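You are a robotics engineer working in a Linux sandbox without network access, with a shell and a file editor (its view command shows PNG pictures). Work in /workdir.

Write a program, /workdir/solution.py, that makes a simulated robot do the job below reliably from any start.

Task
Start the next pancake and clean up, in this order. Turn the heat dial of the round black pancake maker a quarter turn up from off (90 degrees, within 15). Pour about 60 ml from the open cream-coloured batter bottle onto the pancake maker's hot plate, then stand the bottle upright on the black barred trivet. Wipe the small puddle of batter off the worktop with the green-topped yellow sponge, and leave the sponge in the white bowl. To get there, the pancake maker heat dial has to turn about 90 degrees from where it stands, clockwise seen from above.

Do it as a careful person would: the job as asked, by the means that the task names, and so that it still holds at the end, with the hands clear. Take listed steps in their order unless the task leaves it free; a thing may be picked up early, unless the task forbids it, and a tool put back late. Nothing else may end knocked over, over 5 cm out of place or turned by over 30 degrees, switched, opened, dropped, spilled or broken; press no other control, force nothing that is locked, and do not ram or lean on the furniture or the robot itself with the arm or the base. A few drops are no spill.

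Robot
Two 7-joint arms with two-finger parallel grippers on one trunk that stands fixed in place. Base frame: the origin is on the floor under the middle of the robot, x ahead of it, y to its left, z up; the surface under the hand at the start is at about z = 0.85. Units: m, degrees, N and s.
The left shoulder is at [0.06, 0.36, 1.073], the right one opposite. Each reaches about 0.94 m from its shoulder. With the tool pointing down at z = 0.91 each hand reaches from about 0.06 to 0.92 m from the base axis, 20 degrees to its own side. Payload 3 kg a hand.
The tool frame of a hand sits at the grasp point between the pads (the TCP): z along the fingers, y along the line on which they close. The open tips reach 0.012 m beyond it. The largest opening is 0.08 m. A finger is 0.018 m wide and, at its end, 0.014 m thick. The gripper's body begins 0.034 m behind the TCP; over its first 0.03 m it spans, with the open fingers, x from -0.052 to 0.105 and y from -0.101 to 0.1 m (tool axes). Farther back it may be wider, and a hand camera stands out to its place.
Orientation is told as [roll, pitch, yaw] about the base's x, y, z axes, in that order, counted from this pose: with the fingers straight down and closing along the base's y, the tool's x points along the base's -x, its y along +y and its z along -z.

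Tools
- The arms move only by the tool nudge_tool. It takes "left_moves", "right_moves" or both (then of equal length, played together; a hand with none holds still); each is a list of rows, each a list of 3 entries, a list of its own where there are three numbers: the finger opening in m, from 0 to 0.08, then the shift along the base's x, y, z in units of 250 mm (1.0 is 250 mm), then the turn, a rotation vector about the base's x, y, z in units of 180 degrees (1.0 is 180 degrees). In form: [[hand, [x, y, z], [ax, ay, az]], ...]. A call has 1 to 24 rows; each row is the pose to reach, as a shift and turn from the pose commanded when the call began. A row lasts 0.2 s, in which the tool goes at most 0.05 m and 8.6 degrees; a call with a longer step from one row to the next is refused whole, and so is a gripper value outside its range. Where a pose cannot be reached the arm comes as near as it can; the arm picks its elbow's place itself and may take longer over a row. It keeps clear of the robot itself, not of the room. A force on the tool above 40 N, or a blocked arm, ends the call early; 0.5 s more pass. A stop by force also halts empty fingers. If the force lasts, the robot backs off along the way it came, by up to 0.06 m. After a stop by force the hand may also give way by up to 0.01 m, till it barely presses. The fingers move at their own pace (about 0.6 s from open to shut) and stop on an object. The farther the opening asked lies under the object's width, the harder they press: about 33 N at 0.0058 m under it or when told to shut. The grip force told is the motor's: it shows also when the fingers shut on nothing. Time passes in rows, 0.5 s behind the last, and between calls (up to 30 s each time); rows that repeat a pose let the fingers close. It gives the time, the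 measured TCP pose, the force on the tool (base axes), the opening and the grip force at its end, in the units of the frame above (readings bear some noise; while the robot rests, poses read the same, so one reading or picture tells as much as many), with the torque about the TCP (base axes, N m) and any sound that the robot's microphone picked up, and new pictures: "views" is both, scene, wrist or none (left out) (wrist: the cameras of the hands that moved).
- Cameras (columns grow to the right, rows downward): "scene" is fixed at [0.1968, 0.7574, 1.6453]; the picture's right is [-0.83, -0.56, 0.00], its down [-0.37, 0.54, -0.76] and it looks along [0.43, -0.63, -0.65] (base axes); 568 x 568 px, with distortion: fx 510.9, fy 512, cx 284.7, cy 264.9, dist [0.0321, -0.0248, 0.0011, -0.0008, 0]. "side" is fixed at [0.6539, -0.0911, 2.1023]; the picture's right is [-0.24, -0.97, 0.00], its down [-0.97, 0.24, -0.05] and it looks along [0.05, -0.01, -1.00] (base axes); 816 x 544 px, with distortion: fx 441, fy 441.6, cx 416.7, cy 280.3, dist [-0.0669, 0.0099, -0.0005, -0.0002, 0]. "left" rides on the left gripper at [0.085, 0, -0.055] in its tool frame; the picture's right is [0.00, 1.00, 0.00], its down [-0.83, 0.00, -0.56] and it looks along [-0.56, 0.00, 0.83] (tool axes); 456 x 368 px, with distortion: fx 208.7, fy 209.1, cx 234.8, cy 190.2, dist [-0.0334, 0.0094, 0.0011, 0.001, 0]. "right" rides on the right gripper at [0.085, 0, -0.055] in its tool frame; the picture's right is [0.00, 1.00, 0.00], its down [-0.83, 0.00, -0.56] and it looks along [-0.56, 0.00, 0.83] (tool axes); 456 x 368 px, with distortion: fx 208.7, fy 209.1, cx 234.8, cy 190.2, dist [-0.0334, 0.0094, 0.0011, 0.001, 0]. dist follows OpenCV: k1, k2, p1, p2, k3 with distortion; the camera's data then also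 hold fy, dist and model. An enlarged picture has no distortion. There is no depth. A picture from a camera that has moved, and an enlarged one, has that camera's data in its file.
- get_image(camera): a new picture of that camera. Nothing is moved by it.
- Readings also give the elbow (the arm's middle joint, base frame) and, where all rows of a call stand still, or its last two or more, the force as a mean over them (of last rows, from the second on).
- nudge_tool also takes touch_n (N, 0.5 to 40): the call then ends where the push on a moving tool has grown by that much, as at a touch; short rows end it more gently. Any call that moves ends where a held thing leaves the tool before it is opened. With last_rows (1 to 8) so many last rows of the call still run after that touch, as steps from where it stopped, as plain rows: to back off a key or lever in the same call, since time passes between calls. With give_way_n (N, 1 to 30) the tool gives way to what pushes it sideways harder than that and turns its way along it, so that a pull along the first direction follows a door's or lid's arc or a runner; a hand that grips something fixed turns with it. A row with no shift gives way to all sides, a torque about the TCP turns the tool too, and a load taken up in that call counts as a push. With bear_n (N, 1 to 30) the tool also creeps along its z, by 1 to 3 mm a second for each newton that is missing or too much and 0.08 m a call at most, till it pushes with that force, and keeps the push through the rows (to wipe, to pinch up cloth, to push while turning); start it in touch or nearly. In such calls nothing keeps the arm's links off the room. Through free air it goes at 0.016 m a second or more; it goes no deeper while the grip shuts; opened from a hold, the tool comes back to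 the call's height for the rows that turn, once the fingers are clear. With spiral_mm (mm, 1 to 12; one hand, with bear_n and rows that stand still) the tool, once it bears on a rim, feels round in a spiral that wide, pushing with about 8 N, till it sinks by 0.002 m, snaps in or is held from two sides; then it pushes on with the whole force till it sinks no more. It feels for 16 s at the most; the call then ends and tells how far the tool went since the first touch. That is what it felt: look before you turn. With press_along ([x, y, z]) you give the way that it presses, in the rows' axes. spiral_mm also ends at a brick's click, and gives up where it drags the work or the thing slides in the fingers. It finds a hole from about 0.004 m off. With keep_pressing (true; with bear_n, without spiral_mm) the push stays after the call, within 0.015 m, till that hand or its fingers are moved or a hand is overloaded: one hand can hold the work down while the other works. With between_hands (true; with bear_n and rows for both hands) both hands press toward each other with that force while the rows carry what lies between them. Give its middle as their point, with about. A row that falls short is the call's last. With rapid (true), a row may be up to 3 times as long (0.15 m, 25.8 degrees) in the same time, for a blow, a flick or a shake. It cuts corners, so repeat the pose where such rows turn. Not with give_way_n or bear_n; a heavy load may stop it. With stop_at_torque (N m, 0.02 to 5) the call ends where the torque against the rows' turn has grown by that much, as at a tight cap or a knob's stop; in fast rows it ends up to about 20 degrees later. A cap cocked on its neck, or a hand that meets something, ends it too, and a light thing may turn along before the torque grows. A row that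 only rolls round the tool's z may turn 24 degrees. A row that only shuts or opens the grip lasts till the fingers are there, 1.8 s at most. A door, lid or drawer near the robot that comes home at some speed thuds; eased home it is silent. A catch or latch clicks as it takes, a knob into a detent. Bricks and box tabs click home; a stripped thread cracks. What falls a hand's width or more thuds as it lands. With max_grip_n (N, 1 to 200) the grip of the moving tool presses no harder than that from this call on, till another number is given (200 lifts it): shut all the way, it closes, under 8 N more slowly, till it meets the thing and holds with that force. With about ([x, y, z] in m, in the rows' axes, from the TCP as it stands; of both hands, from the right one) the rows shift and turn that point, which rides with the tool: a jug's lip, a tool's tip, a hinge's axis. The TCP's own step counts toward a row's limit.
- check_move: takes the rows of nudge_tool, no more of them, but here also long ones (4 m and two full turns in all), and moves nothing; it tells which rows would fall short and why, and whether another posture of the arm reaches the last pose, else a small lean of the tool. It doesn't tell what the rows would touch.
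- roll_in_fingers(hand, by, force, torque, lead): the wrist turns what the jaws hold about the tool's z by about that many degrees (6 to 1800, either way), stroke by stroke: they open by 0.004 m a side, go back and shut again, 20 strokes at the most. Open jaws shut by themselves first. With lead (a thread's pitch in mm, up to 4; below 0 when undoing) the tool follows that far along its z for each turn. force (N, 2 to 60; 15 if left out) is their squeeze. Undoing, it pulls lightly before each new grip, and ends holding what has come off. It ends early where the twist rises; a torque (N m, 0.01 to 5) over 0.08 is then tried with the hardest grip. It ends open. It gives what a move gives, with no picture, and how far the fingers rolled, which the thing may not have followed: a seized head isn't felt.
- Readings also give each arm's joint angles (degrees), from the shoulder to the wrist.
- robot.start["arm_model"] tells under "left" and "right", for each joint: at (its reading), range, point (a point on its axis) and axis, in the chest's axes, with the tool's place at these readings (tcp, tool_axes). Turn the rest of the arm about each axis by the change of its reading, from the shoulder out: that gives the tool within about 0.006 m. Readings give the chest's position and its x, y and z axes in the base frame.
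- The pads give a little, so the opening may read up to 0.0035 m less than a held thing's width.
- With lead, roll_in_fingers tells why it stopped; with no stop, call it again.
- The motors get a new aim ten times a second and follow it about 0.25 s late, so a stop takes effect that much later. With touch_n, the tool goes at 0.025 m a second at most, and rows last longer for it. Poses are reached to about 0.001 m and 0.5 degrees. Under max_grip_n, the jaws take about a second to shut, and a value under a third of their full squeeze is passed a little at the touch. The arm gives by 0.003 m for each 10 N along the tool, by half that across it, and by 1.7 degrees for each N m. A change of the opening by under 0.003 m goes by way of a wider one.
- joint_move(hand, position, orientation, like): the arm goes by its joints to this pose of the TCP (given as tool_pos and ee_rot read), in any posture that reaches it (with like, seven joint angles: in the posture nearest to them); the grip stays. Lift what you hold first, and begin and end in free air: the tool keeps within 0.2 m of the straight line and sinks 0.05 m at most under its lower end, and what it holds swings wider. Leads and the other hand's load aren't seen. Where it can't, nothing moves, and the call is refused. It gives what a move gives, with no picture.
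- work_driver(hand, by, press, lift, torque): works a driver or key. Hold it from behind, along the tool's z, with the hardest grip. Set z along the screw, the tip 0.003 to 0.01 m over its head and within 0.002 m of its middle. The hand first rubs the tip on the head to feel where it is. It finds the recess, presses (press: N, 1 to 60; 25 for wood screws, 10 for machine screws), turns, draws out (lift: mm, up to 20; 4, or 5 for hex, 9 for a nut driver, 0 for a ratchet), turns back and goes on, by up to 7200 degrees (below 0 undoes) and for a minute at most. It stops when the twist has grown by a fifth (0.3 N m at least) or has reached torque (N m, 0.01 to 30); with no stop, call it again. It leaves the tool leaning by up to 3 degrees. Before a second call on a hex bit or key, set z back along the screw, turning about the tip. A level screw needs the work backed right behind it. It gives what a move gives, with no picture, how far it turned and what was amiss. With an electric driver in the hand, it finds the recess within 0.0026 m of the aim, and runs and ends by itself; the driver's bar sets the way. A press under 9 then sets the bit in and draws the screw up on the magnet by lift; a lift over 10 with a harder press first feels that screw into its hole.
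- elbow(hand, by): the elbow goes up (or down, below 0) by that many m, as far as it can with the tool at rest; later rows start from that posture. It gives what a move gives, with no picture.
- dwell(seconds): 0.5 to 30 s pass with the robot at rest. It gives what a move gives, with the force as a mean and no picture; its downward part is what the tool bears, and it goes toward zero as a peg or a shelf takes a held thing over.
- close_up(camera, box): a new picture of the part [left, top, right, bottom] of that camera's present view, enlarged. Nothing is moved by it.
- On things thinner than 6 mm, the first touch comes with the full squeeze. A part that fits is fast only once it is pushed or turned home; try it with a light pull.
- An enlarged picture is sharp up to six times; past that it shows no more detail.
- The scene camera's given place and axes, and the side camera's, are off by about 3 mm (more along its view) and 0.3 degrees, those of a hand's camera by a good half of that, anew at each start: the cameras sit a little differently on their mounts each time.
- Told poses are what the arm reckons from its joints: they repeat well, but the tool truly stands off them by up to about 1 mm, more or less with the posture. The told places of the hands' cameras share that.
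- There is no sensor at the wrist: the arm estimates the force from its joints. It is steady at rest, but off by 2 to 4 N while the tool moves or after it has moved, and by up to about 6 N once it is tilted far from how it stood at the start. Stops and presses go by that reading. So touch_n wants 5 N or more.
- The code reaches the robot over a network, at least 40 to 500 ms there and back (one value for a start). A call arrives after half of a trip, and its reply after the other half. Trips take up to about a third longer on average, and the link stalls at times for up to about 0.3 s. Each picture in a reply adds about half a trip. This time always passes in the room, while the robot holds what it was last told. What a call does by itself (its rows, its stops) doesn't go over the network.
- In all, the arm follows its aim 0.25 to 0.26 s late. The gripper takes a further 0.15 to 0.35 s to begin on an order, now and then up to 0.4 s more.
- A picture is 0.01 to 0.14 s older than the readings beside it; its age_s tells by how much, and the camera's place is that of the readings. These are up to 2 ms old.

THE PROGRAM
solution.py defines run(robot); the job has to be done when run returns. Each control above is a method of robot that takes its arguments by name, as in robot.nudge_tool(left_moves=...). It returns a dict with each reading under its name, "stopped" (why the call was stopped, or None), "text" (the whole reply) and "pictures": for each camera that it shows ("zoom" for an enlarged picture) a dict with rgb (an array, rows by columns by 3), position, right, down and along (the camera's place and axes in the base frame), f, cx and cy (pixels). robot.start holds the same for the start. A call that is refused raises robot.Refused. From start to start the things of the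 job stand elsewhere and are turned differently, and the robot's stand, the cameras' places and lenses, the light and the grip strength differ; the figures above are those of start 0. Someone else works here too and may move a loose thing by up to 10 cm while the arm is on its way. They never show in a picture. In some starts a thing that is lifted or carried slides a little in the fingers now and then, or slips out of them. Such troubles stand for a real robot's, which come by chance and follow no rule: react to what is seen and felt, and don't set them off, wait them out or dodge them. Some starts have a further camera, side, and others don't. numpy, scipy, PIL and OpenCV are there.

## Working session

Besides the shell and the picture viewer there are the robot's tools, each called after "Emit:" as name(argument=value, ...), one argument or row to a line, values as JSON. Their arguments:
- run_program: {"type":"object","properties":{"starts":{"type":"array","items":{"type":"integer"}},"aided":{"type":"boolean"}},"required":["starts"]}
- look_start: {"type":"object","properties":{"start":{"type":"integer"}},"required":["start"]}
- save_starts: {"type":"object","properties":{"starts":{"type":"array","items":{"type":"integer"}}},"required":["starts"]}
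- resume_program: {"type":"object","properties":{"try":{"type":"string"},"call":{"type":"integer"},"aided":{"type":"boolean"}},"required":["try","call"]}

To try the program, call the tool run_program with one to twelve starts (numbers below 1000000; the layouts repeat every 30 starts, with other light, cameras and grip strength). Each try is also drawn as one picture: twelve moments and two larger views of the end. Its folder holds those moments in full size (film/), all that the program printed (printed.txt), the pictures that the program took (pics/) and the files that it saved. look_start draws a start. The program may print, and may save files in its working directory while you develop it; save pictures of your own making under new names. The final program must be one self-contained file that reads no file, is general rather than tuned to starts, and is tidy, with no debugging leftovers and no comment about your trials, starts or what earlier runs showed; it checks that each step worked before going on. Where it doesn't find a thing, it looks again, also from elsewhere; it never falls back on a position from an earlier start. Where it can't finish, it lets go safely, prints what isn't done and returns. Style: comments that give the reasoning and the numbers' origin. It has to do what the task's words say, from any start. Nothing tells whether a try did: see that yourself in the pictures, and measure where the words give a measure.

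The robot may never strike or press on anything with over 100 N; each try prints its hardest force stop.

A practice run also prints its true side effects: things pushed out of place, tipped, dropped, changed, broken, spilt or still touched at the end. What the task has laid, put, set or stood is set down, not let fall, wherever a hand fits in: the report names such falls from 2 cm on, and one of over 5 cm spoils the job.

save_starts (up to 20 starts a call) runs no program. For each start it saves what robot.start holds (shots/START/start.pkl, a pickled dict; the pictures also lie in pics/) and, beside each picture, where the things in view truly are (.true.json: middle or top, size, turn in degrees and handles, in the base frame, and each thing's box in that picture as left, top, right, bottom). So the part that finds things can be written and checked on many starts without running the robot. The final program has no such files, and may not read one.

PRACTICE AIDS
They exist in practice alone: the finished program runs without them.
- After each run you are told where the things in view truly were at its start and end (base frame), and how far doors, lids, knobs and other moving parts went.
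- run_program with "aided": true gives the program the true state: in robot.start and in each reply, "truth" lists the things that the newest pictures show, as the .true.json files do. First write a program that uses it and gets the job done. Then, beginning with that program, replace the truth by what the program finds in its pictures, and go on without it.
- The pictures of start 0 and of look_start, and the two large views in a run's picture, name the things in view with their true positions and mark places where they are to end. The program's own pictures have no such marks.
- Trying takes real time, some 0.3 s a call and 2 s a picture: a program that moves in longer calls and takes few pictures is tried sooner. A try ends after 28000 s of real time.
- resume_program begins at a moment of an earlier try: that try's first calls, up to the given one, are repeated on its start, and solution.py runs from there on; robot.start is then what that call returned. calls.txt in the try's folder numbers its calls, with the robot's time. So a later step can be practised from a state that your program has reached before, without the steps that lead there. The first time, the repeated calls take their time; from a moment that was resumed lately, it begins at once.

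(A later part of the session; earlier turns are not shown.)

```bash
cd /workdir && cat src/p2_see.py
```

```text
# ---------------------------------------------------------------- seeing

# A tone is the logarithm of red, green and blue over the worktop's, which cancels exposure and colour cast.
# These weights turn a tone into how much lighter, yellower or greener than the worktop it is.
LIGHT, YELLOW, GREEN = np.array([1, 1, 1]) / 3, np.array([0.5, 0.5, -1]), np.array([-1, 1, 0])
# Middle and half sides of the part of the worktop that the arms can reach.
WORK_AREA = (np.array([0.67, -0.03]), np.array([0.42, 0.7]))
NEARBY = 0.02  # two sightings of a thing that has not been moved agree within this


class View:
    """A picture, less what the given balls hide, that tells the tone at points of the room."""

    def __init__(self, picture, balls, cast=None):
        self.eye = np.array(picture["position"])
        self.axes = np.array([picture["right"], picture["down"], picture["along"]])
        self.focal = np.array([picture["f"], picture.get("fy", picture["f"])])
        self.middle, self.lens = np.array([picture["cx"], picture["cy"]]), np.array(picture.get("dist", np.zeros(5)))
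        colours = np.log(cv2.GaussianBlur(picture["rgb"].astype(np.float32), (0, 0), 0.7) + 5)

        flat = (np.dstack(np.indices(colours.shape[:2])[::-1]) - self.middle) / self.focal
        flat = cv2.undistortPoints(flat.reshape(-1, 1, 2), np.eye(3), self.lens).reshape(flat.shape)
        self.field = np.max(np.sum(flat ** 2, -1))
        rays = unit(flat @ self.axes[:2] + self.axes[2])
        for offset, radius in zip(balls[:, :3] - self.eye, balls[:, 3] + 0.004):  # 4 mm for the camera's error
            if offset @ offset > max(radius, 0.05) ** 2:  # nearer balls are the camera's own housing
                colours[rays @ offset > np.sqrt(offset @ offset - radius ** 2)] = np.nan

        # The worktop is the commonest bright colour. A close view may show little of it, so its cast can be given.
        self.tones = colours
        seen = self.tone(grid(WORK_AREA, 0.01, WORKTOP))
        seen = seen[np.isfinite(seen[..., 0])]
        worktop = np.median(seen[seen[:, 1] > np.percentile(seen[:, 1], 90) - 0.3], 0) if len(seen) else np.zeros(3)
        self.cast = worktop - worktop.mean() if cast is None else cast
        self.tones -= worktop.mean() + self.cast

    def pixels(self, points):
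        local = (points - self.eye) @ self.axes.T
        x, y = np.moveaxis(local[..., :2] / np.maximum(local[..., 2:], 1e-3), -1, 0)
        k1, k2, p1, p2, k3 = self.lens
        r2 = x * x + y * y
        radial = 1 + r2 * (k1 + r2 * (k2 + r2 * k3)) + 2 * (p1 * y + p2 * x)
        pixels = np.stack([x * radial + p2 * r2, y * radial + p1 * r2], -1) * self.focal + self.middle
        return np.where((r2 <= self.field)[..., None], pixels, -9).astype(np.float32)

    def tone(self, points):
        """Tones for a table of points; not a number where a point is hidden or outside the picture."""
        return cv2.remap(self.tones, self.pixels(points), None, cv2.INTER_LINEAR, borderValue=[np.nan] * 3)


def grid(area, step, z):
    """A level table of points over an area, which is given by its middle and half sides."""
    middle, half = area[0], np.round(np.broadcast_to(area[1], 2) / step)
    x, y = np.mgrid[-half[0]:half[0] + 1, -half[1]:half[1] + 1] * step
    return np.dstack([x + middle[0], y + middle[1], np.full_like(x, z)])


def peak(points, scores):
    """The middle of the best-scoring patch, and its score."""
    patches, _ = ndimage.label(scores >= scores.max() - 0.02)
    return points[patches == patches.flat[scores.argmax()]].mean(0), scores.max()


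def largest_patch(mask):
    patches, count = ndimage.label(mask)
    return patches == 1 + np.argmax(np.bincount(patches.ravel())[1:]) if count else mask


def ramp(value, none, full):
    return np.clip((value - none) / (full - none), 0, 1)


# Each colour's limits lie between the thing's own tone and that of the worktop, shaded or not.
def black(tone):
    return ramp(tone @ LIGHT, -0.35, -0.65) * ramp(tone @ GREEN, 0.2, 0.1)


def white(tone):
    shade = np.maximum(-tone @ LIGHT, 0)  # shade yellows both china and worktop
    return ramp(tone @ YELLOW - 0.08 * shade, -0.018, -0.045) * ramp(shade, 0.9, 0.7)


def cream(tone):
    return ramp(tone @ (YELLOW - GREEN), 0.02, 0.05) * ramp(tone @ LIGHT, -0.9, -0.7)


def dim_cream(tone):
    return ramp(tone @ LIGHT, -0.35, -0.55) * ramp(tone @ YELLOW, 0.03, 0.07) * ramp(tone @ GREEN, 0.05, 0.0)


def batter(tone):
    return ramp(tone @ (YELLOW - GREEN), 0.05, 0.11) * ramp(tone @ YELLOW, 0.45, 0.35) * ramp(tone @ LIGHT, -0.9, -0.7)


# Round things are known by their colour in a band within the rim, and by its lack in a band without.
Disc = namedtuple("Disc", "radius height band colour")
DISCS = {"pancake maker": Disc(0.158, 0.912, 0.03, black), "trivet": Disc(0.09, TRIVET_TOP, 0.01, black),
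         "bowl": Disc(0.075, BOWL_TOP, 0.012, white), "dinner plate": Disc(0.128, 0.872, 0.02, white)}


def find_disc(view, area, disc):
    """The middle of a round thing within the area, or None."""
    step = 0.002
    n = int((disc.radius + disc.band) / step)
    points = grid((area[0], area[1] + n * step), step, disc.height)
    colour = disc.colour(view.tone(points))
    from_rim = step * np.hypot(*np.mgrid[-n:n + 1, -n:n + 1]) - disc.radius
    needed = 0.35 if np.max(area[1]) <= NEARBY else 0.6  # less of the rim confirms a place than finds it
    score, trust = 0, 1
    for side in (-1, 1):
        band = np.abs(side * from_rim - disc.band / 2) < disc.band / 2
        total, seen = (cv2.filter2D(a, -1, band / band.sum()) for a in (np.nan_to_num(colour), 1.0 * (colour >= 0)))
        score = score - side * total / np.maximum(seen, 0.01)
        trust = np.minimum(trust, ramp(seen, needed / 3, needed))
    middle, score = peak(points[n:-n, n:-n], (score * trust)[n:-n, n:-n])
    LOG.append(score)
    return middle if score > 0.6 else None


def outline_clarity(view, feet, width):
    """How clear an edge runs along both sides of an upright bottle, for each place of its foot."""
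    radius, height, slope = np.tile(BOTTLE_PROFILE, (2, 1)).T
    to_eye = view.eye - feet.reshape(-1, 1, 3)
    # The outline is where the line of sight grazes the wall.
    cosine = (radius + slope * (to_eye[..., 2] - height)) / np.hypot(to_eye[..., 0], to_eye[..., 1] + 1e-9)
    aside = np.arccos(np.clip(cosine, -1, 1)) * np.repeat([1, -1], len(BOTTLE_PROFILE))
    outward = heading(np.degrees(np.arctan2(to_eye[..., 1], to_eye[..., 0]) + aside))
    wall = view.eye - to_eye + radius[:, None] * outward + height[:, None] * UP
    across = unit(outward - slope[:, None] * UP) * width
    deep, inner, outer = (view.tone(wall + k * across) for k in (-2, -1, 1))
    # An edge stands out from the shading within, and above its label the bottle is cream.
    edge = np.linalg.norm(outer - inner, axis=-1) - np.linalg.norm(inner - deep, axis=-1)
    clarity = np.tanh(np.maximum(edge, 0) / 0.15) * np.where(height > LABEL_TOP, cream(deep), 1)
    clarity = np.where(np.abs(cosine) < 1, clarity, np.nan).reshape(*feet.shape[:-1], 2, -1)
    sides = np.nansum(clarity, -1) / np.maximum(np.isfinite(clarity).sum(-1), 0.6 * len(BOTTLE_PROFILE))
    return np.sqrt(sides.prod(-1))


def fit_bottle(view, foot, reach, clarity):
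    """The foot of the upright bottle if it is within reach of the given place and shows that clearly; else None."""
    pixel = np.linalg.norm(view.eye - foot - BOTTLE_HEIGHT / 2 * UP) / view.focal[0]
    feet = grid((foot, reach), 0.001, foot[2])
    foot, score = peak(feet, outline_clarity(view, feet, max(0.0015, 2 * pixel)))
    LOG.append(score)
    return foot if score > clarity else None


def find_bottle(view, area, floor):
    """The foot of the upright bottle, found by the dim inside of its mouth and proved by its outline."""
    mouth = find_disc(view, area, Disc(0.018, floor + BOTTLE_HEIGHT, 0.016, dim_cream))
    if mouth is None or fit_bottle(view, at_height(mouth, floor), 0.006, 0.45) is None:
        return None
    return at_height(mouth, floor)


def find_sponge(view, area, floor):
    """The sponge as (x, y, bearing of its length), or None. It may lie on any of its long faces."""
    points = grid((area[0], area[1] + SPONGE_LENGTH), 0.0015, floor + SPONGE_THICKNESS)
    tone = view.tone(points)
    green, yellow = (tone @ GREEN > 0.2) & (tone @ YELLOW > -0.15), (tone @ YELLOW > 0.4) & (tone @ GREEN > -0.25)
    for mask in (green, ndimage.binary_closing(green | yellow, iterations=3)):
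        face = points[largest_patch(mask)][:, :2]
        if len(face) > 500:
            # The sides of a rectangle are the square root of 12 times its points' spread.
            spread, directions = np.linalg.eigh(np.cov(face.T))
            width, length = np.sqrt(12 * spread)
            LOG.append((width, length))
            if abs(length - SPONGE_LENGTH) < 0.013 and SPONGE_THICKNESS - 0.005 < width < SPONGE_WIDTH + 0.013:
                return np.array([*face.mean(0), bearing(directions[:, 1])])
    return None


def find_batter(view, area, z, besides=()):
    """Points 2 mm apart that cover the largest patch of batter on a level surface, outside the given circles."""
    points = grid(area, 0.002, z)
    mask = batter(view.tone(points)) > 0.5
    for middle, radius in besides:
        mask &= np.linalg.norm(points[..., :2] - middle[:2], axis=-1) > radius
    return points[ndimage.binary_fill_holes(largest_patch(ndimage.binary_opening(mask, iterations=2)))]


def find_panel(view, maker):
    """Bearing of the control panel, which stands out of the pancake maker's round outline, or None."""
    bearings = np.arange(360.0)
    ring = at_height(maker, DIAL_HEIGHT) + np.linspace(0.188, 0.198, 5)[:, None, None] * heading(bearings)
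    dark = black(view.tone(ring)).mean(0)
    inside, around = (ndimage.uniform_filter1d(np.nan_to_num(dark, nan=0.5), width, mode="wrap") for width in (27, 55))
    score = 2 * (inside - around)
    LOG.append(score.max())
    return bearing(heading(bearings[score > score.max() - 0.05]).sum(0)) if score.max() > 0.4 else None


def panel_axes(facing):
    """Toward the dial's off mark, up the panel and into it, for a panel that faces that way."""
    into = -np.sin(np.radians(DIAL_LEAN)) * heading(facing) - np.cos(np.radians(DIAL_LEAN)) * UP
    return pointing(into, heading(facing - 90)).T


def read_dial(view, pivot, facing):
    """The dial's middle, found by the four white figures round it, and its turn from off; or None."""
    axes = panel_axes(facing)
    points = pivot + grid(((0, 0), 0.04), 0.0005, 0) @ axes
    light = np.nan_to_num(view.tone(points) @ LIGHT)
    paint = ndimage.gaussian_filter(ramp(ndimage.white_tophat(light, 7), 0.2, 0.6), 4)
    figures = np.round(0.021 * heading(np.arange(0.0, 181.0, 60.0))[:, :2] / 0.0005)
    marks = np.prod([ndimage.shift(paint, -offset, order=0) for offset in figures], 0) ** 0.25
    pivot, score = peak(points, marks)
    # The pointer is a white line on the outer part of the knob's bar.
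    turns = np.arange(-90.0, 270.0)
    pointer = pivot + (np.linspace(0.007, 0.014, 8)[:, None, None] * heading(turns) - [0, 0, KNOB_HEIGHT]) @ axes
    shine = np.nan_to_num(view.tone(pointer) @ LIGHT).mean(0)
    shine -= np.median(shine)
    LOG.append((score, shine.max()))
    return (pivot, turns[shine > 0.7 * shine.max()].mean()) if score > 0.08 and shine.max() > 0.3 else None
LOG=[]
```

```bash
cd /workdir && sed -n 1,290p src/p3_job.py
```

```text
# ---------------------------------------------------------------- finding things and getting about

THINGS = (*DISCS, "bottle", "sponge")
CLEAR_HEIGHT = 1.2  # from here on a hand, however it is turned, passes over the bottle
ENOUGH_ROOM = 0.012  # twice the error of the arm's model
PARKING = {"left": np.array([0.45, 0.6, 1.25]), "right": np.array([0.6, -0.38, 1.25])}
# Views of these places from half a metre cover the work area between them.
STATIONS = {"left": [(0.68, 0.33), (0.55, 0.1), (0.55, 0.5), (0.55, -0.3)],
            "right": [(0.54, -0.05), (0.66, -0.36), (0.85, -0.3), (0.48, -0.5), (0.45, -0.2), (0.7, 0.05)]}


def bottle_balls(foot, axis=UP):
    """Balls that cover the bottle, body and neck."""
    sizes = [(height, BOTTLE_RADIUS + 0.002) for height in np.linspace(0.02, 0.16, 7)] + [(0.2, 0.024)]
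    return np.array([(*(foot + height * axis), radius) for height, radius in sizes])


def hidden_share(eye, points, balls):
    """The share of the points that lie behind one of the balls."""
    sights, offsets = points - eye, balls[:, None, :3] - eye
    along = np.clip(np.sum(offsets * sights, -1) / np.sum(sights * sights, -1), 0, 1)
    return np.mean(np.any(np.linalg.norm(offsets - along[..., None] * sights, axis=-1) < balls[:, 3:], 0))


class Kitchen:
    """The two arms, the cameras, and where the things were last seen."""

    def __init__(self, robot):
        self.robot = robot
        self.left, self.right = Arm(robot, "left"), Arm(robot, "right")
        self.places, self.casts = {}, {}
        self.floors = {"bottle": WORKTOP, "sponge": WORKTOP}  # the heights that they rest on
        self.held = None  # the name of what the right hand holds
        for camera in ("scene", "left", "right"):
            self.spot_all(self.view(camera, robot.start["pictures"][camera]))

    def other(self, arm):
        return self.left if arm is self.right else self.right

    def standing_bottle(self):
        return bottle_balls(self.places["bottle"]) if "bottle" in self.places and self.held != "bottle" else NOTHING

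    def obstacles(self, but=None):
        """Cylinders round the things that stand on the worktop."""
        cylinders = []
        for name, place in self.places.items():
            x, y = place[:2]
            if name in (but, self.held):
                continue
            if name == "bottle":  # it would tip and spill, so it gets 15 mm more
                cylinders += [(x, y, 0.057, place[2] + 0.195), (x, y, 0.035, place[2] + BOTTLE_HEIGHT + 0.015)]
            elif name == "sponge":
                cylinders += [(x, y, 0.054, self.floors[name] + SPONGE_THICKNESS)]
            elif name == "bowl":  # posts along the rim, as the hand has to reach in
                cylinders += [(*post[:2], 0.003, BOWL_TOP) for post in place + 0.073 * heading(np.arange(0, 360, 18))]
            else:
                cylinders += [(x, y, DISCS[name].radius + 0.005, DISCS[name].height + 0.004)]
        return cylinders

    def view(self, camera, picture, hide=NOTHING):
        view = View(picture, np.vstack([self.left.body(), self.right.body(), hide]), self.casts.get(camera))
        self.casts[camera] = view.cast
        return view

    def look(self, camera, hide=NOTHING):
        return self.view(camera, self.robot.get_image(camera=camera)["pictures"][camera], hide)

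    def look_closely(self, camera, point, radius):
        """An enlarged view of what is within the radius of a point."""
        view = self.look(camera)
        size = np.array(view.tones.shape[1::-1])
        half = size / size.min() * radius * view.focal[0] / np.linalg.norm(point - view.eye)
        if np.any(2 * half >= size):
            return view
        middle = np.clip(view.pixels(point), half, size - half)
        box = np.hstack([middle - half, middle + half]).astype(int).tolist()
        return self.view(camera, self.robot.close_up(camera=camera, box=box)["pictures"]["zoom"])

    def spot(self, name, view, reach=None):
        """Whether the view shows the thing, anywhere or within reach of its last place. Notes the new place."""
        area = WORK_AREA if reach is None else (self.places[name], reach)
        if name in DISCS:
            place = find_disc(view, area, DISCS[name])
        else:
            place = (find_bottle if name == "bottle" else find_sponge)(view, area, self.floors[name])
        if place is None or (reach is not None and apart(place, self.places[name]) > 0.9 * reach):
            return False
        self.places[name] = place
        return True

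    def spot_all(self, view):
        return [name for name in THINGS if name != self.held and self.spot(name, view)]

    def travel(self, arm, endings, costs=0.0, target=None):
        """Go to the first pose of the best of the endings, and tell which that is.

        An ending lists the poses that are to follow, in which the target is no obstacle. Of those with
        enough room the cheapest wins. Low, direct ways come first; the others go by a pose that points
        down, which settles the way round that the wrist turns.
        """
        def route(ending, height, yaw):
            start, end = (raised(pose, max(height, min(arm.aim.place[2], ending[0].place[2])))
                          for pose in (arm.aim, ending[0]))
            half = between(start, end, 0.5)
            return [start, half if yaw is None else Pose(half.place, tool_axes(0, 0, yaw)), end] + ending

        obstacles = [self.obstacles()] * 4 + [self.obstacles(but=target)] * (len(endings[0]) - 1)
        best_merit, choice = -np.inf, None
        for yaw, height in product((None, 110, 40, -40), (0, 1.06, CLEAR_HEIGHT)):
            routes = [route(ending, height, yaw) for ending in endings]
            room = arm.rehearse(routes, obstacles, self.other(arm))
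            merit = np.where(room > 0, np.minimum(room, ENOUGH_ROOM) - costs + np.min(costs), -np.inf)
            if merit.max() > best_merit + 0.002:
                best_merit, choice = merit.max(), (merit.argmax(), routes[merit.argmax()])
                self.dbg = (yaw, height, int(merit.argmax()), round(room[merit.argmax()], 3), int((room > 0).sum()), len(room))
            if best_merit > ENOUGH_ROOM - 0.003:
                break
        if choice is None:
            raise Setback(f"the {arm.side} arm has no clear way")
        arm.move(*choice[1][:4], **(dict(pace=0.025, swing=5) if len(arm.load) else {}))
        return choice[0]

    def park(self, arm):
        self.travel(arm, [[Pose(PARKING[arm.side], tool_axes(0, 0, 0))]])

    def watch(self, arm, target, distance):
        """Bring the arm's camera to where it sees the most round the target, from as near overhead as it can."""
        high = 26 if len(arm.load) else 10  # what the hand holds fills the lower part of the picture
        ways = list(product((0, 0.06), (5, 20, 35, 50), range(-150, 121, 30)))
        poses = [viewpoint(target, distance - nearer, slant, yaw, high) for nearer, slant, yaw in ways]
        rim = target + 0.09 * heading(np.arange(0, 360, 15))
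        balls = np.vstack([self.other(arm).body(), self.standing_bottle()])
        hidden = np.array([hidden_share(pose.place + pose.axes @ CAMERA_PLACE, rim, balls) for pose in poses])
        self.travel(arm, [[pose] for pose in poses], 0.02 * hidden + np.abs(ways) @ [0.03, 6e-5, 1e-5])

    def find(self, name, arm, distance):
        """Look for a thing where it was last seen, then from the arm's stations. Gives the view that shows it."""
        last = [(self.places[name], distance)] if name in self.places else []
        for target, distance in last + [(station, 0.5) for station in STATIONS[arm.side]]:
            try:
                self.watch(arm, at_height(target, WORKTOP), distance)
            except Setback:
                self.check_hold()
                continue
            view = self.look(arm.side)
            if name in self.spot_all(view) or (last and self.spot(name, view, NEARBY)):
                return view
        raise Setback(f"the {name} is not to be seen")

    def holding(self):
        """Whether the right hand's opening is that of what it took."""
        return self.held is not None and self.right.opening > {"bottle": 0.069, "sponge": 0.004}[self.held]

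    def check_hold(self):
        if self.held and not self.holding():
            raise Setback(f"the {self.held} has slipped out of the hand")


# ---------------------------------------------------------------- the job

TRIES = 5
# The bottle is 4 mm wider than the hand opens, so the finger tips pinch it this far short of its axis,
# near the height of its centre of mass when tipped. They are told this opening, which gives the full squeeze.
PINCH_DEPTH, PINCH_HEIGHT, PINCH = 0.018, 0.095, 0.064
# The batter starts to run a little short of level. At this tilt it runs at 3.2 ml a row,
# and tipping in and out adds as much as 5.6 rows.
DOSE, POUR_TILT, FLOW, TIPPING_ROWS = 60, 91.5, 3.2, 5.6
POOL_DEPTH = 0.0036  # batter spreads on the hot plate till it is this deep
SPONGE_GRIP = 0.024  # height of the grip over the sponge's underside: the tips stay 12 mm off the worktop
SPONGE_IN_BOWL = 0.875  # the sponge is longer than the bowl's bottom and comes to rest at this height
SPONGE_BALLS = np.array([(x, y, 0.008, 0.022) for x in (-0.032, 0, 0.032) for y in (-0.017, 0, 0.017)])


def pinch_pose(foot, way):
    """The hand, level and pointing that way, with the bottle between its tips."""
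    return Pose(foot + PINCH_HEIGHT * UP - PINCH_DEPTH * heading(way), pointing(heading(way), UP))


def tipped(pose, degrees):
    return turned(pose, pose.place, pose.axes[:, 2], -degrees)


class Job(Kitchen):
    """The steps of the job. Each can be begun again after a setback."""

    def __init__(self, robot):
        super().__init__(robot)
        self.taken_at = None  # the right hand's pose when it took what it holds
        self.doses = 0
        self.puddle = None

    def take_stock(self):
        """Learn what stands where before any hand goes low."""
        self.park(self.left)
        for station in STATIONS["right"][:2]:
            self.watch(self.right, at_height(station, WORKTOP), 0.5)
            self.spot_all(self.look("right"))
        for name in ("bottle", "trivet", "sponge", "bowl"):
            if name not in self.places:
                self.find(name, self.right, 0.5)
        self.park(self.right)

    # ---- the dial

    def turn_dial(self):
        arm = self.left
        view = self.find("pancake maker", arm, 0.5)
        facing = find_panel(view, self.places["pancake maker"])
        if facing is None:
            raise Setback("the control panel is not to be seen")
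        guess = at_height(self.places["pancake maker"] + DIAL_FROM_MIDDLE * heading(facing), DIAL_HEIGHT)
        off, _, into = panel_axes(facing)

        def read(roll):
            self.travel(arm, [[turned(viewpoint(guess, 0.17, DIAL_LEAN, facing + 180), guess, into, roll)]])
            reading = read_dial(self.look_closely("left", guess, 0.055), guess, facing)
            if reading is None:
                raise Setback("the dial is not where the pancake maker was")
            return reading

        first, angle = read(0)
        if abs(angle - 90) > 8:
            # The camera's error turns with it, so the true middle is the point that it turns about.
            second, _ = read(-90)
            if apart(first, second) > 0.012:
                raise Setback("the pancake maker has moved")
            pivot = (first + second + turn(into, -90) @ (second - first)) / 2
            # The tips take the upper 6 mm of the knob's bar.
            at_off = Pose(pivot - (KNOB_HEIGHT + 0.0055) * into, pointing(into, -off))
            start, end = (turned(at_off, pivot, into, a) for a in (angle, 90))
            self.travel(arm, [[backed(start, 0.07), start, end]], target="pancake maker")
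            arm.move(backed(start, 0.04), grip=0.03)
            arm.move(start, pace=0.005, touch_n=12)
            arm.set_grip(SHUT, max_grip_n=15)
            if not 0.003 < arm.opening < 0.012:  # the bar is 8 mm wide
                raise Setback("the fingers have not got the dial's bar")
            arm.move(end)
            arm.set_grip(0.03)
            arm.move(backed(end, 0.07), pace=0.02)
            arm.grip = OPEN
            _, angle = read(0)
        if abs(angle - 90) > 8:
            raise Setback(f"the dial stands at {angle:.0f} degrees")
        print(f"The heat dial stands at {angle:.0f} degrees.")

    # ---- the bottle

    def pouring_pose(self, way):
        """The upright bottle, placed so that when tipped to the left its stream meets the hot plate's middle.

        The hand is then on edge and reaches 0.1 m down, which sets the height.
        """
        foot = at_height(self.places["pancake maker"] - 0.135 * heading(way + 90), HOT_PLATE_TOP + 0.034)
        return pinch_pose(foot, way)

    def take_bottle(self):
        arm = self.right
        self.park(self.left)
        self.find("bottle", arm, 0.5)
        foot, ready = self.places["bottle"], self.pouring_pose(0)
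        ways, endings = list(product(range(-80, 21, 10), (-15, 15))), []
        for way, swing in ways:
            grip = pinch_pose(foot, way)
            endings.append([shifted(backed(grip, 0.1), 0.21 * UP), backed(grip, 0.1), grip,
                            backed(pinch_pose(foot, way + swing), 0.02), raised(grip, ready.place[2]), ready,
                            tipped(ready, POUR_TILT)])
        way, swing = ways[self.travel(arm, endings, [3e-5 * abs(w + s / 2 + 40) for w, s in ways], "bottle")]

        # Come down behind it and close in, looking at each stage whether it is still there.
        for back, up in ((0.1, 0.21), (0.1, 0.1), (0.1, 0.0), (0.045, 0.0)):
            arm.move(shifted(backed(pinch_pose(foot, way), back), up * UP), pace=0.025)
            seen = fit_bottle(self.look("right"), foot, 0.03, 0.55)
            if seen is None or apart(seen, foot) > NEARBY:
                raise Setback("the bottle is no longer where it was")
            foot = seen

        # The wall has flats, 30 degrees apart. Where the tips meet steep ones they slide and close by a
        # millimetre or more; half a flat farther round they meet shallow ones. A slight push seats the bottle.
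        for way in (way, way + swing) * 2:
            grip = pinch_pose(foot, way)
            arm.move(backed(grip, 0.02), pace=0.015, swing=4)
            arm.move(backed(grip, -0.006), pace=0.004)
            wide = arm.opening
            arm.set_grip(PINCH, max_grip_n=200)
            closed_by = wide - arm.opening
            foot = self.places["bottle"] = foot + (0.006 + 1.3 * closed_by) * heading(way)
            if closed_by < 0.0009:
                self.held, self.taken_at = "bottle", arm.aim
```

```bash
cd /workdir && sed -n 290,560p src/p3_job.py; cat dev/mock.py dev/trace.py
```

```text
                self.held, self.taken_at = "bottle", arm.aim
                arm.load = bottle_balls(np.array([-PINCH_HEIGHT, 0, PINCH_DEPTH]), np.array([1, 0, 0]))
                arm.move(shifted(arm.aim, 0.01 * UP), pace=0.004)
                self.check_hold()
                arm.move(raised(arm.aim, ready.place[2]), pace=0.015)
                return
            arm.set_grip(OPEN)
            arm.move(backed(arm.aim, 0.015))
        raise Setback("the fingers get no firm hold of the bottle")

    def tip(self, upright, tilt, rows):
        """Pour for so many rows. All the flow falls within one call, so delays between calls add nothing."""
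        def play(tilts):
            return self.right.play([tipped(upright, t) for t in tilts])

        through = play([*np.linspace(5, tilt - 11.5, 16), tilt - 8.5, tilt - 6.5])
        if through:
            self.doses += 1
            through = play(tilt - np.array([4.5, 2.5, 1] + [0] * rows + [3.5, 9.5]))
        self.right.move(upright, swing=6)
        if not through:
            raise Setback(f"the pour was cut short: {self.right.hindrance}")

    def poured(self):
        """Millilitres of batter on the hot plate, by the area that it has spread to."""
        self.robot.dwell(seconds=3)
        pool = find_batter(self.look("left"), (self.places["pancake maker"], 0.11), HOT_PLATE_TOP + POOL_DEPTH)
        return len(pool) * 0.002 ** 2 * POOL_DEPTH * 1e6

    def pour(self):
        if self.held != "bottle":
            self.take_bottle()
        self.find("pancake maker", self.left, 0.5)
        ways = np.array([0, -10, 10, -20, 20])
        endings = [[pose, tipped(pose, POUR_TILT + 5)] for pose in map(self.pouring_pose, ways)]
        upright = endings[self.travel(self.right, endings, 5e-5 * abs(ways))][0]
        self.check_hold()
        if not self.spot("pancake maker", self.look("left"), NEARBY):
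            raise Setback("the pancake maker is no longer where it was")

        rows, tilt = round(DOSE / FLOW - TIPPING_ROWS), POUR_TILT
        amount = self.poured() if self.doses else 0.0
        while amount < DOSE / 4:  # an emptier bottle has to be tipped farther
            if self.doses > 3:
                raise Setback("no batter shows on the hot plate")
            tilt = POUR_TILT + 3 * self.doses
            self.tip(upright, tilt, rows)
            amount = self.poured()
        print(f"About {amount:.0f} ml of batter are on the hot plate.")
        if amount < 0.75 * DOSE:
            # More batter thickens the pancake without widening it, so the rest is timed by the flow just seen.
            # One more degree makes up for the lower level.
            more = (DOSE / amount - 1) * (rows + TIPPING_ROWS) - TIPPING_ROWS
            self.tip(upright, tilt + 1, int(np.clip(more, 0, 19)))
            print(f"Topped up to about {DOSE} ml.")

    def set_down(self, pose, onto):
        """Lower what the hand holds till it is borne, near the given pose, and let go."""
        arm = self.right
        if arm.go(shifted(pose, -0.008 * UP), pace=0.002, touch_n=7):
            raise Setback(f"nothing bears the {self.held}")
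        self.floors[self.held] = onto
        self.let_go(OPEN)

    def let_go(self, opening):
        self.right.set_grip(opening, max_grip_n=200)
        self.held, self.right.load = None, NOTHING

    def stand_bottle(self):
        arm = self.right
        if self.held != "bottle":
            self.find("bottle", arm, 0.5)
            if self.bottle_on_trivet():
                return
            self.take_bottle()
        self.park(self.left)
        ways, endings = np.arange(-120, 1, 10), []
        for way in ways:
            down = pinch_pose(self.places["trivet"], way)
            away = backed(down, 0.06)
            endings.append([shifted(down, 0.045 * UP), down, away, raised(away, CLEAR_HEIGHT)])
        way = ways[self.travel(arm, endings, 3e-5 * abs(ways + 70), "trivet")]
        self.check_hold()

        # The bottle hides the trivet from the hand that holds it, so another camera has to look.
        aim = self.places["trivet"]
        if not self.spot("trivet", self.look_closely("scene", aim, 0.22), NEARBY):
            self.find("trivet", self.left, 0.55)
            self.park(self.left)
            if apart(aim, self.places["trivet"]) > NEARBY:
                raise Setback("the trivet has moved")
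        self.set_down(pinch_pose(aim, way), TRIVET_TOP)
        self.places["bottle"] = aim
        arm.move(backed(arm.aim, 0.06), pace=0.01)
        arm.move(raised(arm.aim, CLEAR_HEIGHT))
        self.find("bottle", arm, 0.5)
        if not self.bottle_on_trivet():
            raise Setback("the bottle does not stand wholly on the trivet")
        print("The bottle stands on the trivet.")

    def bottle_on_trivet(self):
        return apart(self.places["bottle"], self.places["trivet"]) < DISCS["trivet"].radius - BOTTLE_RADIUS - 0.01

    # ---- the sponge

    def take_sponge(self):
        arm = self.right
        self.find("sponge", arm, 0.45)
        along = (self.places["sponge"][2] + 90) % 180 - 90

        def grip(end, lean):
            yaw = along + (self.places["sponge"][2] - along + 90) % 180 - 90
            place = at_height(self.places["sponge"], self.floors["sponge"] + SPONGE_GRIP)
            return Pose(place, tool_axes(0, lean, yaw + end))

        ways = list(product((0, 180), (0, -10, 10, -20, 20)))
        endings = [[shifted(grip(*way), 0.12 * UP), grip(*way)] for way in ways]
        way = ways[self.travel(arm, endings, np.abs(ways) @ [5e-6, 3e-4], "sponge")]
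        for up in (0.12, 0.04):
            arm.move(shifted(grip(*way), up * UP), pace=0.025)
            if not self.spot("sponge", self.look("right", self.standing_bottle()), NEARBY):
                raise Setback("the sponge is no longer where it was")
        arm.move(shifted(grip(*way), 0.03 * UP))
        if not arm.go(grip(*way), pace=0.005, touch_n=10):  # it may lie on something
            arm.move(shifted(arm.aim, 0.004 * UP))
        arm.set_grip(SHUT, max_grip_n=12)  # squashes it to about half its width
        self.held, self.taken_at, arm.load = "sponge", arm.aim, SPONGE_BALLS
        arm.move(shifted(arm.aim, 0.06 * UP), pace=0.015)
        self.check_hold()

    def sponge_axes(self, yaw):
        """Tool axes that keep the sponge as level as it lay, with its length along yaw."""
        return turn(UP, yaw + 90 - bearing(self.taken_at.axes[:, 1])) @ self.taken_at.axes

    def batter_on_worktop(self, target, distance, area):
        self.watch(self.right, at_height(target, WORKTOP), distance)
        self.check_hold()
        view = self.look("right", self.standing_bottle())
        self.spot("dinner plate", view)
        # The pancakes have the batter's colour too.
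        besides = [(self.places[name], DISCS[name].radius + 0.015) for name in DISCS if name in self.places]
        return find_batter(view, area, WORKTOP, besides)

    def find_puddle(self):
        for station in STATIONS["right"]:
            patch = self.batter_on_worktop(station, 0.45, WORK_AREA)
            if len(patch) > 150:  # 6 square centimetres: more than drops
                return patch.mean(0)
        raise Setback("the puddle is not to be seen")

    def stroke_over(self, patch):
        """Wipe across the patch and back, the sponge's long side ahead, in two lanes that overlap."""
        arm, middle = self.right, patch.mean(0)
        ways, endings = list(range(-150, 181, 30)), []
        for yaw in ways:
            endings.append([])
            for ahead, lane in ((heading(yaw + 90), 0.008), (heading(yaw - 90), -0.008)):
                extent = (patch - middle) @ ahead
                start, end = (Pose(middle + lane * heading(yaw) + d * ahead + SPONGE_GRIP * UP, self.sponge_axes(yaw))
                              for d in (extent.min() - SPONGE_WIDTH / 2, extent.max() + 0.015))
                endings[-1] += [shifted(start, 0.06 * UP), start, end]
        strokes = endings[self.travel(arm, endings, 1e-5 * np.abs(ways))]
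        for above, start, end in (strokes[:3], strokes[3:]):
            arm.move(shifted(start, 0.02 * UP), shifted(start, 0.004 * UP), pace=0.015)
            for poses in ([start] * 4, [between(start, end, share) for share in np.linspace(0, 1, 14)]):
                # The hand finds its own height by bearing down, so the rows keep to the one that it has.
                arm.play([Pose(at_height(p.place, arm.aim.place[2]), p.axes) for p in poses], bear_n=7)
                arm.aim = arm.pose
                self.check_hold()
            arm.move(shifted(arm.aim, 0.025 * UP), pace=0.015)
            arm.aim = arm.pose
        arm.move(shifted(arm.aim, 0.04 * UP))

    def wipe(self):
        if self.puddle is None:
            self.puddle = self.find_puddle()
        if self.held != "sponge":
            self.take_sponge()
        for _ in range(TRIES):
            patch = self.batter_on_worktop(self.puddle, 0.33, (self.puddle, 0.1))
            if len(patch) == 0:
                print("The puddle is wiped up.")
                return
            self.stroke_over(patch)
        raise Setback("batter stays on the worktop")

    def leave_sponge(self):
        arm = self.right
        if self.held != "sponge":
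            self.find("sponge", arm, 0.4)
            if self.sponge_in_bowl():
                return
            self.floors["sponge"] = WORKTOP
            self.take_sponge()
        self.find("bowl", arm, 0.38)

        # A far bowl is only reached with the hand leaning; the sponge's lower end then meets it sooner.
        def release(lean, yaw):
            place = at_height(self.places["bowl"], SPONGE_IN_BOWL + SPONGE_GRIP + 0.002 + 0.0005 * lean)
            return Pose(place, turn(heading(yaw - 90), lean) @ self.sponge_axes(yaw))

        ways = list(product((0, 10, 20, 30, 40), range(-60, 61, 20)))
        endings = [[shifted(release(*way), 0.11 * UP), release(*way)] for way in ways]
        way = ways[self.travel(arm, endings, np.abs(ways) @ [1e-4, 1e-5])]
        self.check_hold()
        if not self.spot("bowl", self.look("right"), NEARBY):
            raise Setback("the bowl is no longer where it was")
        arm.move(shifted(release(*way), 0.05 * UP), pace=0.025)
        arm.go(release(*way), pace=0.005, touch_n=7)
        self.let_go(SPONGE_WIDTH + 0.012)
        self.floors["sponge"], self.places["sponge"] = SPONGE_IN_BOWL, at_height(self.places["bowl"], way[1])
        arm.move(shifted(release(*way), 0.11 * UP), pace=0.015)
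        arm.grip = OPEN
        self.find("sponge", arm, 0.4)
        if not self.sponge_in_bowl():
            raise Setback("the sponge is not in the bowl")
        print("The sponge lies in the bowl.")

    def sponge_in_bowl(self):
        return apart(self.places["sponge"], self.places["bowl"]) < 0.04

    # ---- setbacks

    def draw_back(self):
        """After a setback, open the empty hands and lift both clear."""
        if not self.holding():
            self.let_go(OPEN)
        self.left.set_grip(max(self.left.grip, 0.03))
        for arm in (self.left, self.right):
            if len(arm.load):
                arm.go(raised(arm.aim, self.taken_at.place[2] + 0.07), pace=0.015)
            elif arm.aim.place[2] < CLEAR_HEIGHT:
                arm.go(backed(arm.aim, 0.025), pace=0.01)
                arm.go(raised(arm.aim, CLEAR_HEIGHT), pace=0.025)
                arm.grip = OPEN

    def put_back(self):
        """Return what the hand holds to where it was taken from."""
        self.travel(self.right, [[shifted(self.taken_at, 0.06 * UP)]])
        self.right.go(self.taken_at, pace=0.003, touch_n=7)
        self.let_go(OPEN)
        self.draw_back()

    def attempt(self, step):
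        for _ in range(TRIES):
            try:
                step()
                return True
            except (Setback, self.robot.Refused) as setback:
                print(f"Setback: {setback}.")
                self.draw_back()
        return False


def run(robot):
    job = Job(robot)
    steps = [(job.take_stock, "finding the things"), (job.turn_dial, "turning the heat dial"),
             (job.pour, "pouring the batter"), (job.stand_bottle, "standing the bottle on the trivet"),
             (job.wipe, "wiping up the puddle"), (job.leave_sponge, "leaving the sponge in the bowl")]
    while steps and job.attempt(steps[0][0]):
        steps.pop(0)
    if job.held:
        job.attempt(job.put_back)
    print("Not done: " + ", ".join(name for _, name in steps) + "." if steps else "The job is done.")
"""Routes only: the job on a stand-in robot with true places."""
import sys,time,types
sys.path.insert(0,'/workdir/dev')
from common import load
for f in ('p0_head','p1_arm','p2_see','p3_job'): exec(open(f'/workdir/src/{f}.py').read())
class Robot:
    class Refused(Exception): pass
    def __init__(s,d):
        s.start=d;s.t=0;s.a={k:Arm(s,k) for k in('left','right')};s.r=dict(d)
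    def dwell(s,seconds): s.t+=seconds
    def nudge_tool(s,**k):
        sd='left' if 'left_moves' in k else 'right';a=s.a[sd];base=a.aim;short=False
        for g,sh,rv in k[sd+'_moves']:
            p=Pose(base.place+.25*np.array(sh),Rotation.from_rotvec(np.pi*np.array(rv)).as_matrix()@base.axes)
            assert steps_needed(a.aim,p,.05,8.6)==1
            a.aim=p;q,e=a.follow(a.joints[None],Pose(p.place[None],p.axes[None]));a.joints=q[0];short|=e[0]>.004;s.t+=.2
        s.t+=.8
        o={0.064:.0795,0:.008 if sd=='left' else .035}.get(g,g)
        s.r.update({sd+'_tool_pos':p.place,sd+'_ee_rot':Rotation.from_matrix(p.axes@np.diag([-1.,1,-1])).as_euler('xyz',degrees=True),sd+'_opening':o,sd+'_joint angles':np.degrees(a.joints),'stopped':'touch' if k.get('touch_n')==7 and g==.064 and p.place[2]<.96 else None,'text':'out of reach' if short else ''})
        return s.r
def go(seed,jit=0):
    d,T=load(seed%30);c=lambda n:np.array(T[n]['centre']);rng=np.random.default_rng(seed)
    sc=np.array(T['sponge']['corners']);mk=at_height(c('pancake maker')+.023*heading(-17),.912)
    P={'pancake maker':mk,'trivet':at_height(c('trivet'),.868),'bowl':at_height(c('cereal bowl'),.918),'dinner plate':c('pancake maker')+[.096,-.395,0],'bottle':at_height(c('batter bottle'),.85),'sponge':at_height(c('sponge'),bearing(sc[1]-sc[0]))}
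    pud=c('pancake maker')+[-.14,-.405,0];out=[]
    RR={'pancake maker':.17,'trivet':.09,'bowl':.075,'dinner plate':.128,'bottle':.042,'sponge':.054}
    while jit:
        n=['bottle','trivet','bowl','sponge'][rng.integers(4)];dl=rng.uniform(.06,.1)*heading(rng.uniform(0,360));q=P[n]+dl
        if all(apart(q,P[m])>RR[n]+RR[m]+.01 for m in P if m!=n) and q[0]-RR[n]*.7>c('pancake maker')[0]-.30: P[n]=q;out.append(f'moved {n} {dl[:2].round(2)} to {q[:2].round(2)}');break
    R=Robot(d)
    class J(Job):
        n=0
        def view(s,*a): return None
        look=look_closely=view
        def spot(s,name,v,reach=None): s.places.setdefault(name,P[name]);return True
        def poured(s): return 60
        def batter_on_worktop(s,t,dist,area):
            s.watch(s.right,at_height(t,.85),dist);s.n+=1
            return at_height(pud,.85)+.038*heading(np.arange(0,360,2.)) if s.n<3 else []
        def travel(s,arm,*a,**k):
            f=sys._getframe(1);nm=f.f_code.co_name;nm+=':'+str(f.f_back.f_locals.get('name',''))[:4] if nm=='watch' else '';t=time.time()
            try: r=Job.travel(s,arm,*a,**k)
            except Setback as e: out.append(f'!!{nm} {e}');raise
            if V or s.dbg[3]<.009 or time.time()-t>8: out.append(f'{nm}/{arm.side[0]} {s.dbg} {time.time()-t:.0f}s'.replace('np.float64','')+(f' q{np.degrees(arm.joints).round()} {arm.aim.place.round(2)}\n' if V else ''))
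            return r
    g=globals();ang=iter([0,0,90]+[90]*9)
    g['find_panel']=lambda *a:163.;g['fit_bottle']=lambda v,f,*a:f;g['read_dial']=lambda v,p,f:(p,next(ang));g['print']=lambda x:out.append(x) if x.startswith(('Set','Not')) else None
    t=time.time();job=J(R)
    for st in (job.take_stock,job.turn_dial,job.pour,job.stand_bottle,job.wipe,job.leave_sponge):
        try: st()
        except Setback as e: out.append(f'FAIL {st.__name__} {e}');break
    return f'{seed} sim {R.t:.0f}s cpu {time.time()-t:.0f}s '+' | '.join(out)
if __name__=='__main__':
    import warnings;warnings.simplefilter('ignore')
    V=int(sys.argv[2]);from multiprocessing import Pool
    with Pool(2) as p:
        for r in p.starmap(go,[(s,int(sys.argv[3])) for s in eval(sys.argv[1])],1): sys.stdout.write(r+'\n')


import sys as _sys
np.set_printoptions(precision=4, suppress=True, linewidth=200)
def _wrap():
    tr, sp, pl = Kitchen.travel, Kitchen.spot, Arm.play
    def travel(s, arm, *a, **k):
        nm = _sys._getframe(1).f_code.co_name
        r = tr(s, arm, *a, **k)
        print(f"  travel {nm}/{arm.side[0]} {[float(x) if x is not None else x for x in s.dbg]} q{np.degrees(arm.joints).round()} {arm.pose.place}")
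        return r
    def spot(s, name, view, reach=None):
        del LOG[:]
        r = sp(s, name, view, reach)
        if r or reach: print(f"    spot {name} {reach} {r} {s.places.get(name)} {np.round(np.hstack(LOG),3) if LOG else ''}")
        return r
    def read(s, reply, _r=Arm.read):
        _r(s, reply)
        if 'pictures' in reply and reply.get('t', 0) > 0:
            extra = [l for l in reply['text'].splitlines() if any(w in l for w in ('heard', 'leant', 'reach', 'left the'))]
            print(f"      t{reply['t']:.1f} {s.side[0]} {s.pose.place} F{s.force.round(1)} o{s.opening:.4f} {reply['stopped'] or ''} {extra or ''}")
    Kitchen.travel, Kitchen.spot, Arm.read = travel, spot, read
    for nm in ('read_dial', 'find_panel', 'fit_bottle'):
        def mk(f, nm):
            def g(*a):
                n = len(LOG); r = f(*a)
                if nm != 'fit_bottle' or a[2] > 0.01: print(f"    {nm} {r} {np.round(np.hstack(LOG[n:]),3)}")
                return r
            return g
        globals()[nm] = mk(globals()[nm], nm)
    fb = find_batter
    def g(*a):
        r = fb(*a); print(f"    batter {len(r)*0.04:.1f} cm2 {r.mean(0) if len(r) else ''}"); return r
    globals()['find_batter'] = g
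_wrap()
```

View /workdir/start0/pics/000_scene.png

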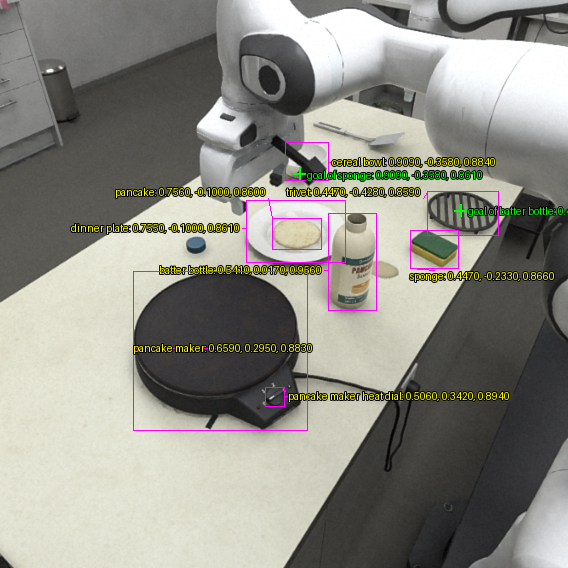

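```bash
cd /workdir && cat dev/e13.py; cat dev/g2.py; ls runs | tail -30; cat runs/017_start0/printed.txt | head -60
```

```text
def level_grip(foot,az,short=0.018): return Pose(foot+0.095*UP-short*heading(az),pointing(heading(az),UP))
def run(robot):
    L=Arm(robot,'left');A=Arm(robot,'right');T={};out=open('trace.txt','w');R={}
    rd=A.read
    def read(r): rd(r);R.update(r)
    A.read=read
    rng=np.random.default_rng(int(robot.start['left_tool_pos'][0]*1e4+robot.start['pictures']['scene']['f']*100))
    def tr(r,tag):
        t=r['truth'];t=t.get('things',t) if isinstance(t,dict) else t
        for x in t: T[x['name']]=x
        b=T['batter bottle']
        print('%-7s t%5.0f o%.4f gf%2.0f rel%s yaw%5.1f tilt%3d'%(tag,R.get('t',0),A.opening,R.get('right_gripper_force',0),(1e3*(np.array(b['centre'])-A.pose.place)@A.pose.axes).round(1).tolist(),(b['yaw']-bearing(A.pose.axes[:,2]))%30,b['tilt']),file=out,flush=True)
    tr(robot.start,'start');snap=lambda tag:tr(robot.get_image(camera='right'),tag)
    c=lambda:at_height(T['batter bottle']['centre'],.85);home=c()
    L.go(Pose(np.array([.45,.6,1.25]),tool_axes(0,0,0)))
    via=Pose(np.array([.5,-.15,1.2]),tool_axes(0,0,110));g=level_grip(home,-35)
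    if not A.go(via,shifted(backed(g,.06),.2*UP),backed(g,.06)): print('fail');return
    C=[(0,.014),(.064,.014),(0,.022),(.064,.022)]
    for j in rng.permutation(4):
        cmd,short=C[j]
        a=(T['batter bottle']['yaw']+rng.uniform(-8,8)+50)%30-50
        g=level_grip(c()+rng.uniform(-.001,.001)*heading(a+90),a,short)
        if not A.go(backed(g,.025),pace=.02) or not A.go(g,pace=.004): print('fail');break
        print(f'--- cmd {cmd} short {short}',file=out)
        A.play([g]*2,cmd);snap('grip')
        if A.opening<.072: A.set_grip(OPEN);A.go(backed(A.aim,.03),pace=.015);continue
        A.go(shifted(g,.01*UP),pace=.004);A.read(robot.dwell(seconds=2))
        if A.opening<.072: A.set_grip(OPEN);A.go(backed(A.aim,.03),pace=.015);snap('lost');continue
        A.go(shifted(g,.1*UP),pace=.015)
        st=level_grip(at_height(T['pancake maker']['centre'],.95)+[-.06,-.25,0],0);tl=turned(st,st.place,st.axes[:,2],-60)
        for k in range(2):
            for tag,P in (('carry',[st]),('tilt',[tl,st]),('back',[shifted(level_grip(home,a),.1*UP)])):
                A.go(*P,pace=.025,swing=5);snap(tag)
                if R['stopped']: print(R['stopped'],file=out)
                if A.opening<.066: return
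        h=level_grip(home,a);A.go(shifted(h,-.008*UP),pace=.004,touch_n=7);snap('down')
        A.set_grip(OPEN);snap('open');p=c()
        A.go(shifted(backed(A.aim,.012),-.024*UP),pace=.004);A.go(backed(A.aim,.03),pace=.01);snap('away')
        print('  dragged',(1e3*(c()-p)).round(),file=out,flush=True)
        if T['batter bottle']['tilt']>15 or apart(c(),p)>.02: break
import sys,glob,re
for d in sorted(glob.glob(f'/workdir/runs/{sys.argv[1]}_*')):
    print('==',d.split('/')[-1]);last=None
    for l in open(d+'/trace.txt'):
        l=l.rstrip()
        m=re.match(r'(\w+) +t *(\d+) o([\d.]+) gf *(\d+) rel(\[.*\]) yaw *([\d.]+) tilt *(\d+)',l)
        if not m:
            if not re.fullmatch(r' *dragged \[[ -]*[01]\.[ -]*[01]\. *0\.\]',l): print(l)
            continue
        v=eval(m[5]);o=float(m[3])
        if m[1] in('start','open','away'): last=None;continue
        if last is None or abs(o-last[0])>.00035 or max(abs(a-b) for a,b in zip(v,last[1]))>2 or int(m[7])!=last[2] or m[1]=='grip': print(re.sub(' +',' ',l));last=(o,v,int(m[7]))
014_start11
014_start12
014_start13
014_start19
014_start26
014_start6
014_start8
014_start9
015_start0
015_start1
015_start11
015_start8
016_start0
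016_start1
016_start11
016_start12
016_start13
016_start36
016_start41
016_start42
016_start43
016_start9
017_start0
017_start1
017_start11
017_start12
017_start36
017_start42
017_start43
017_start9
```

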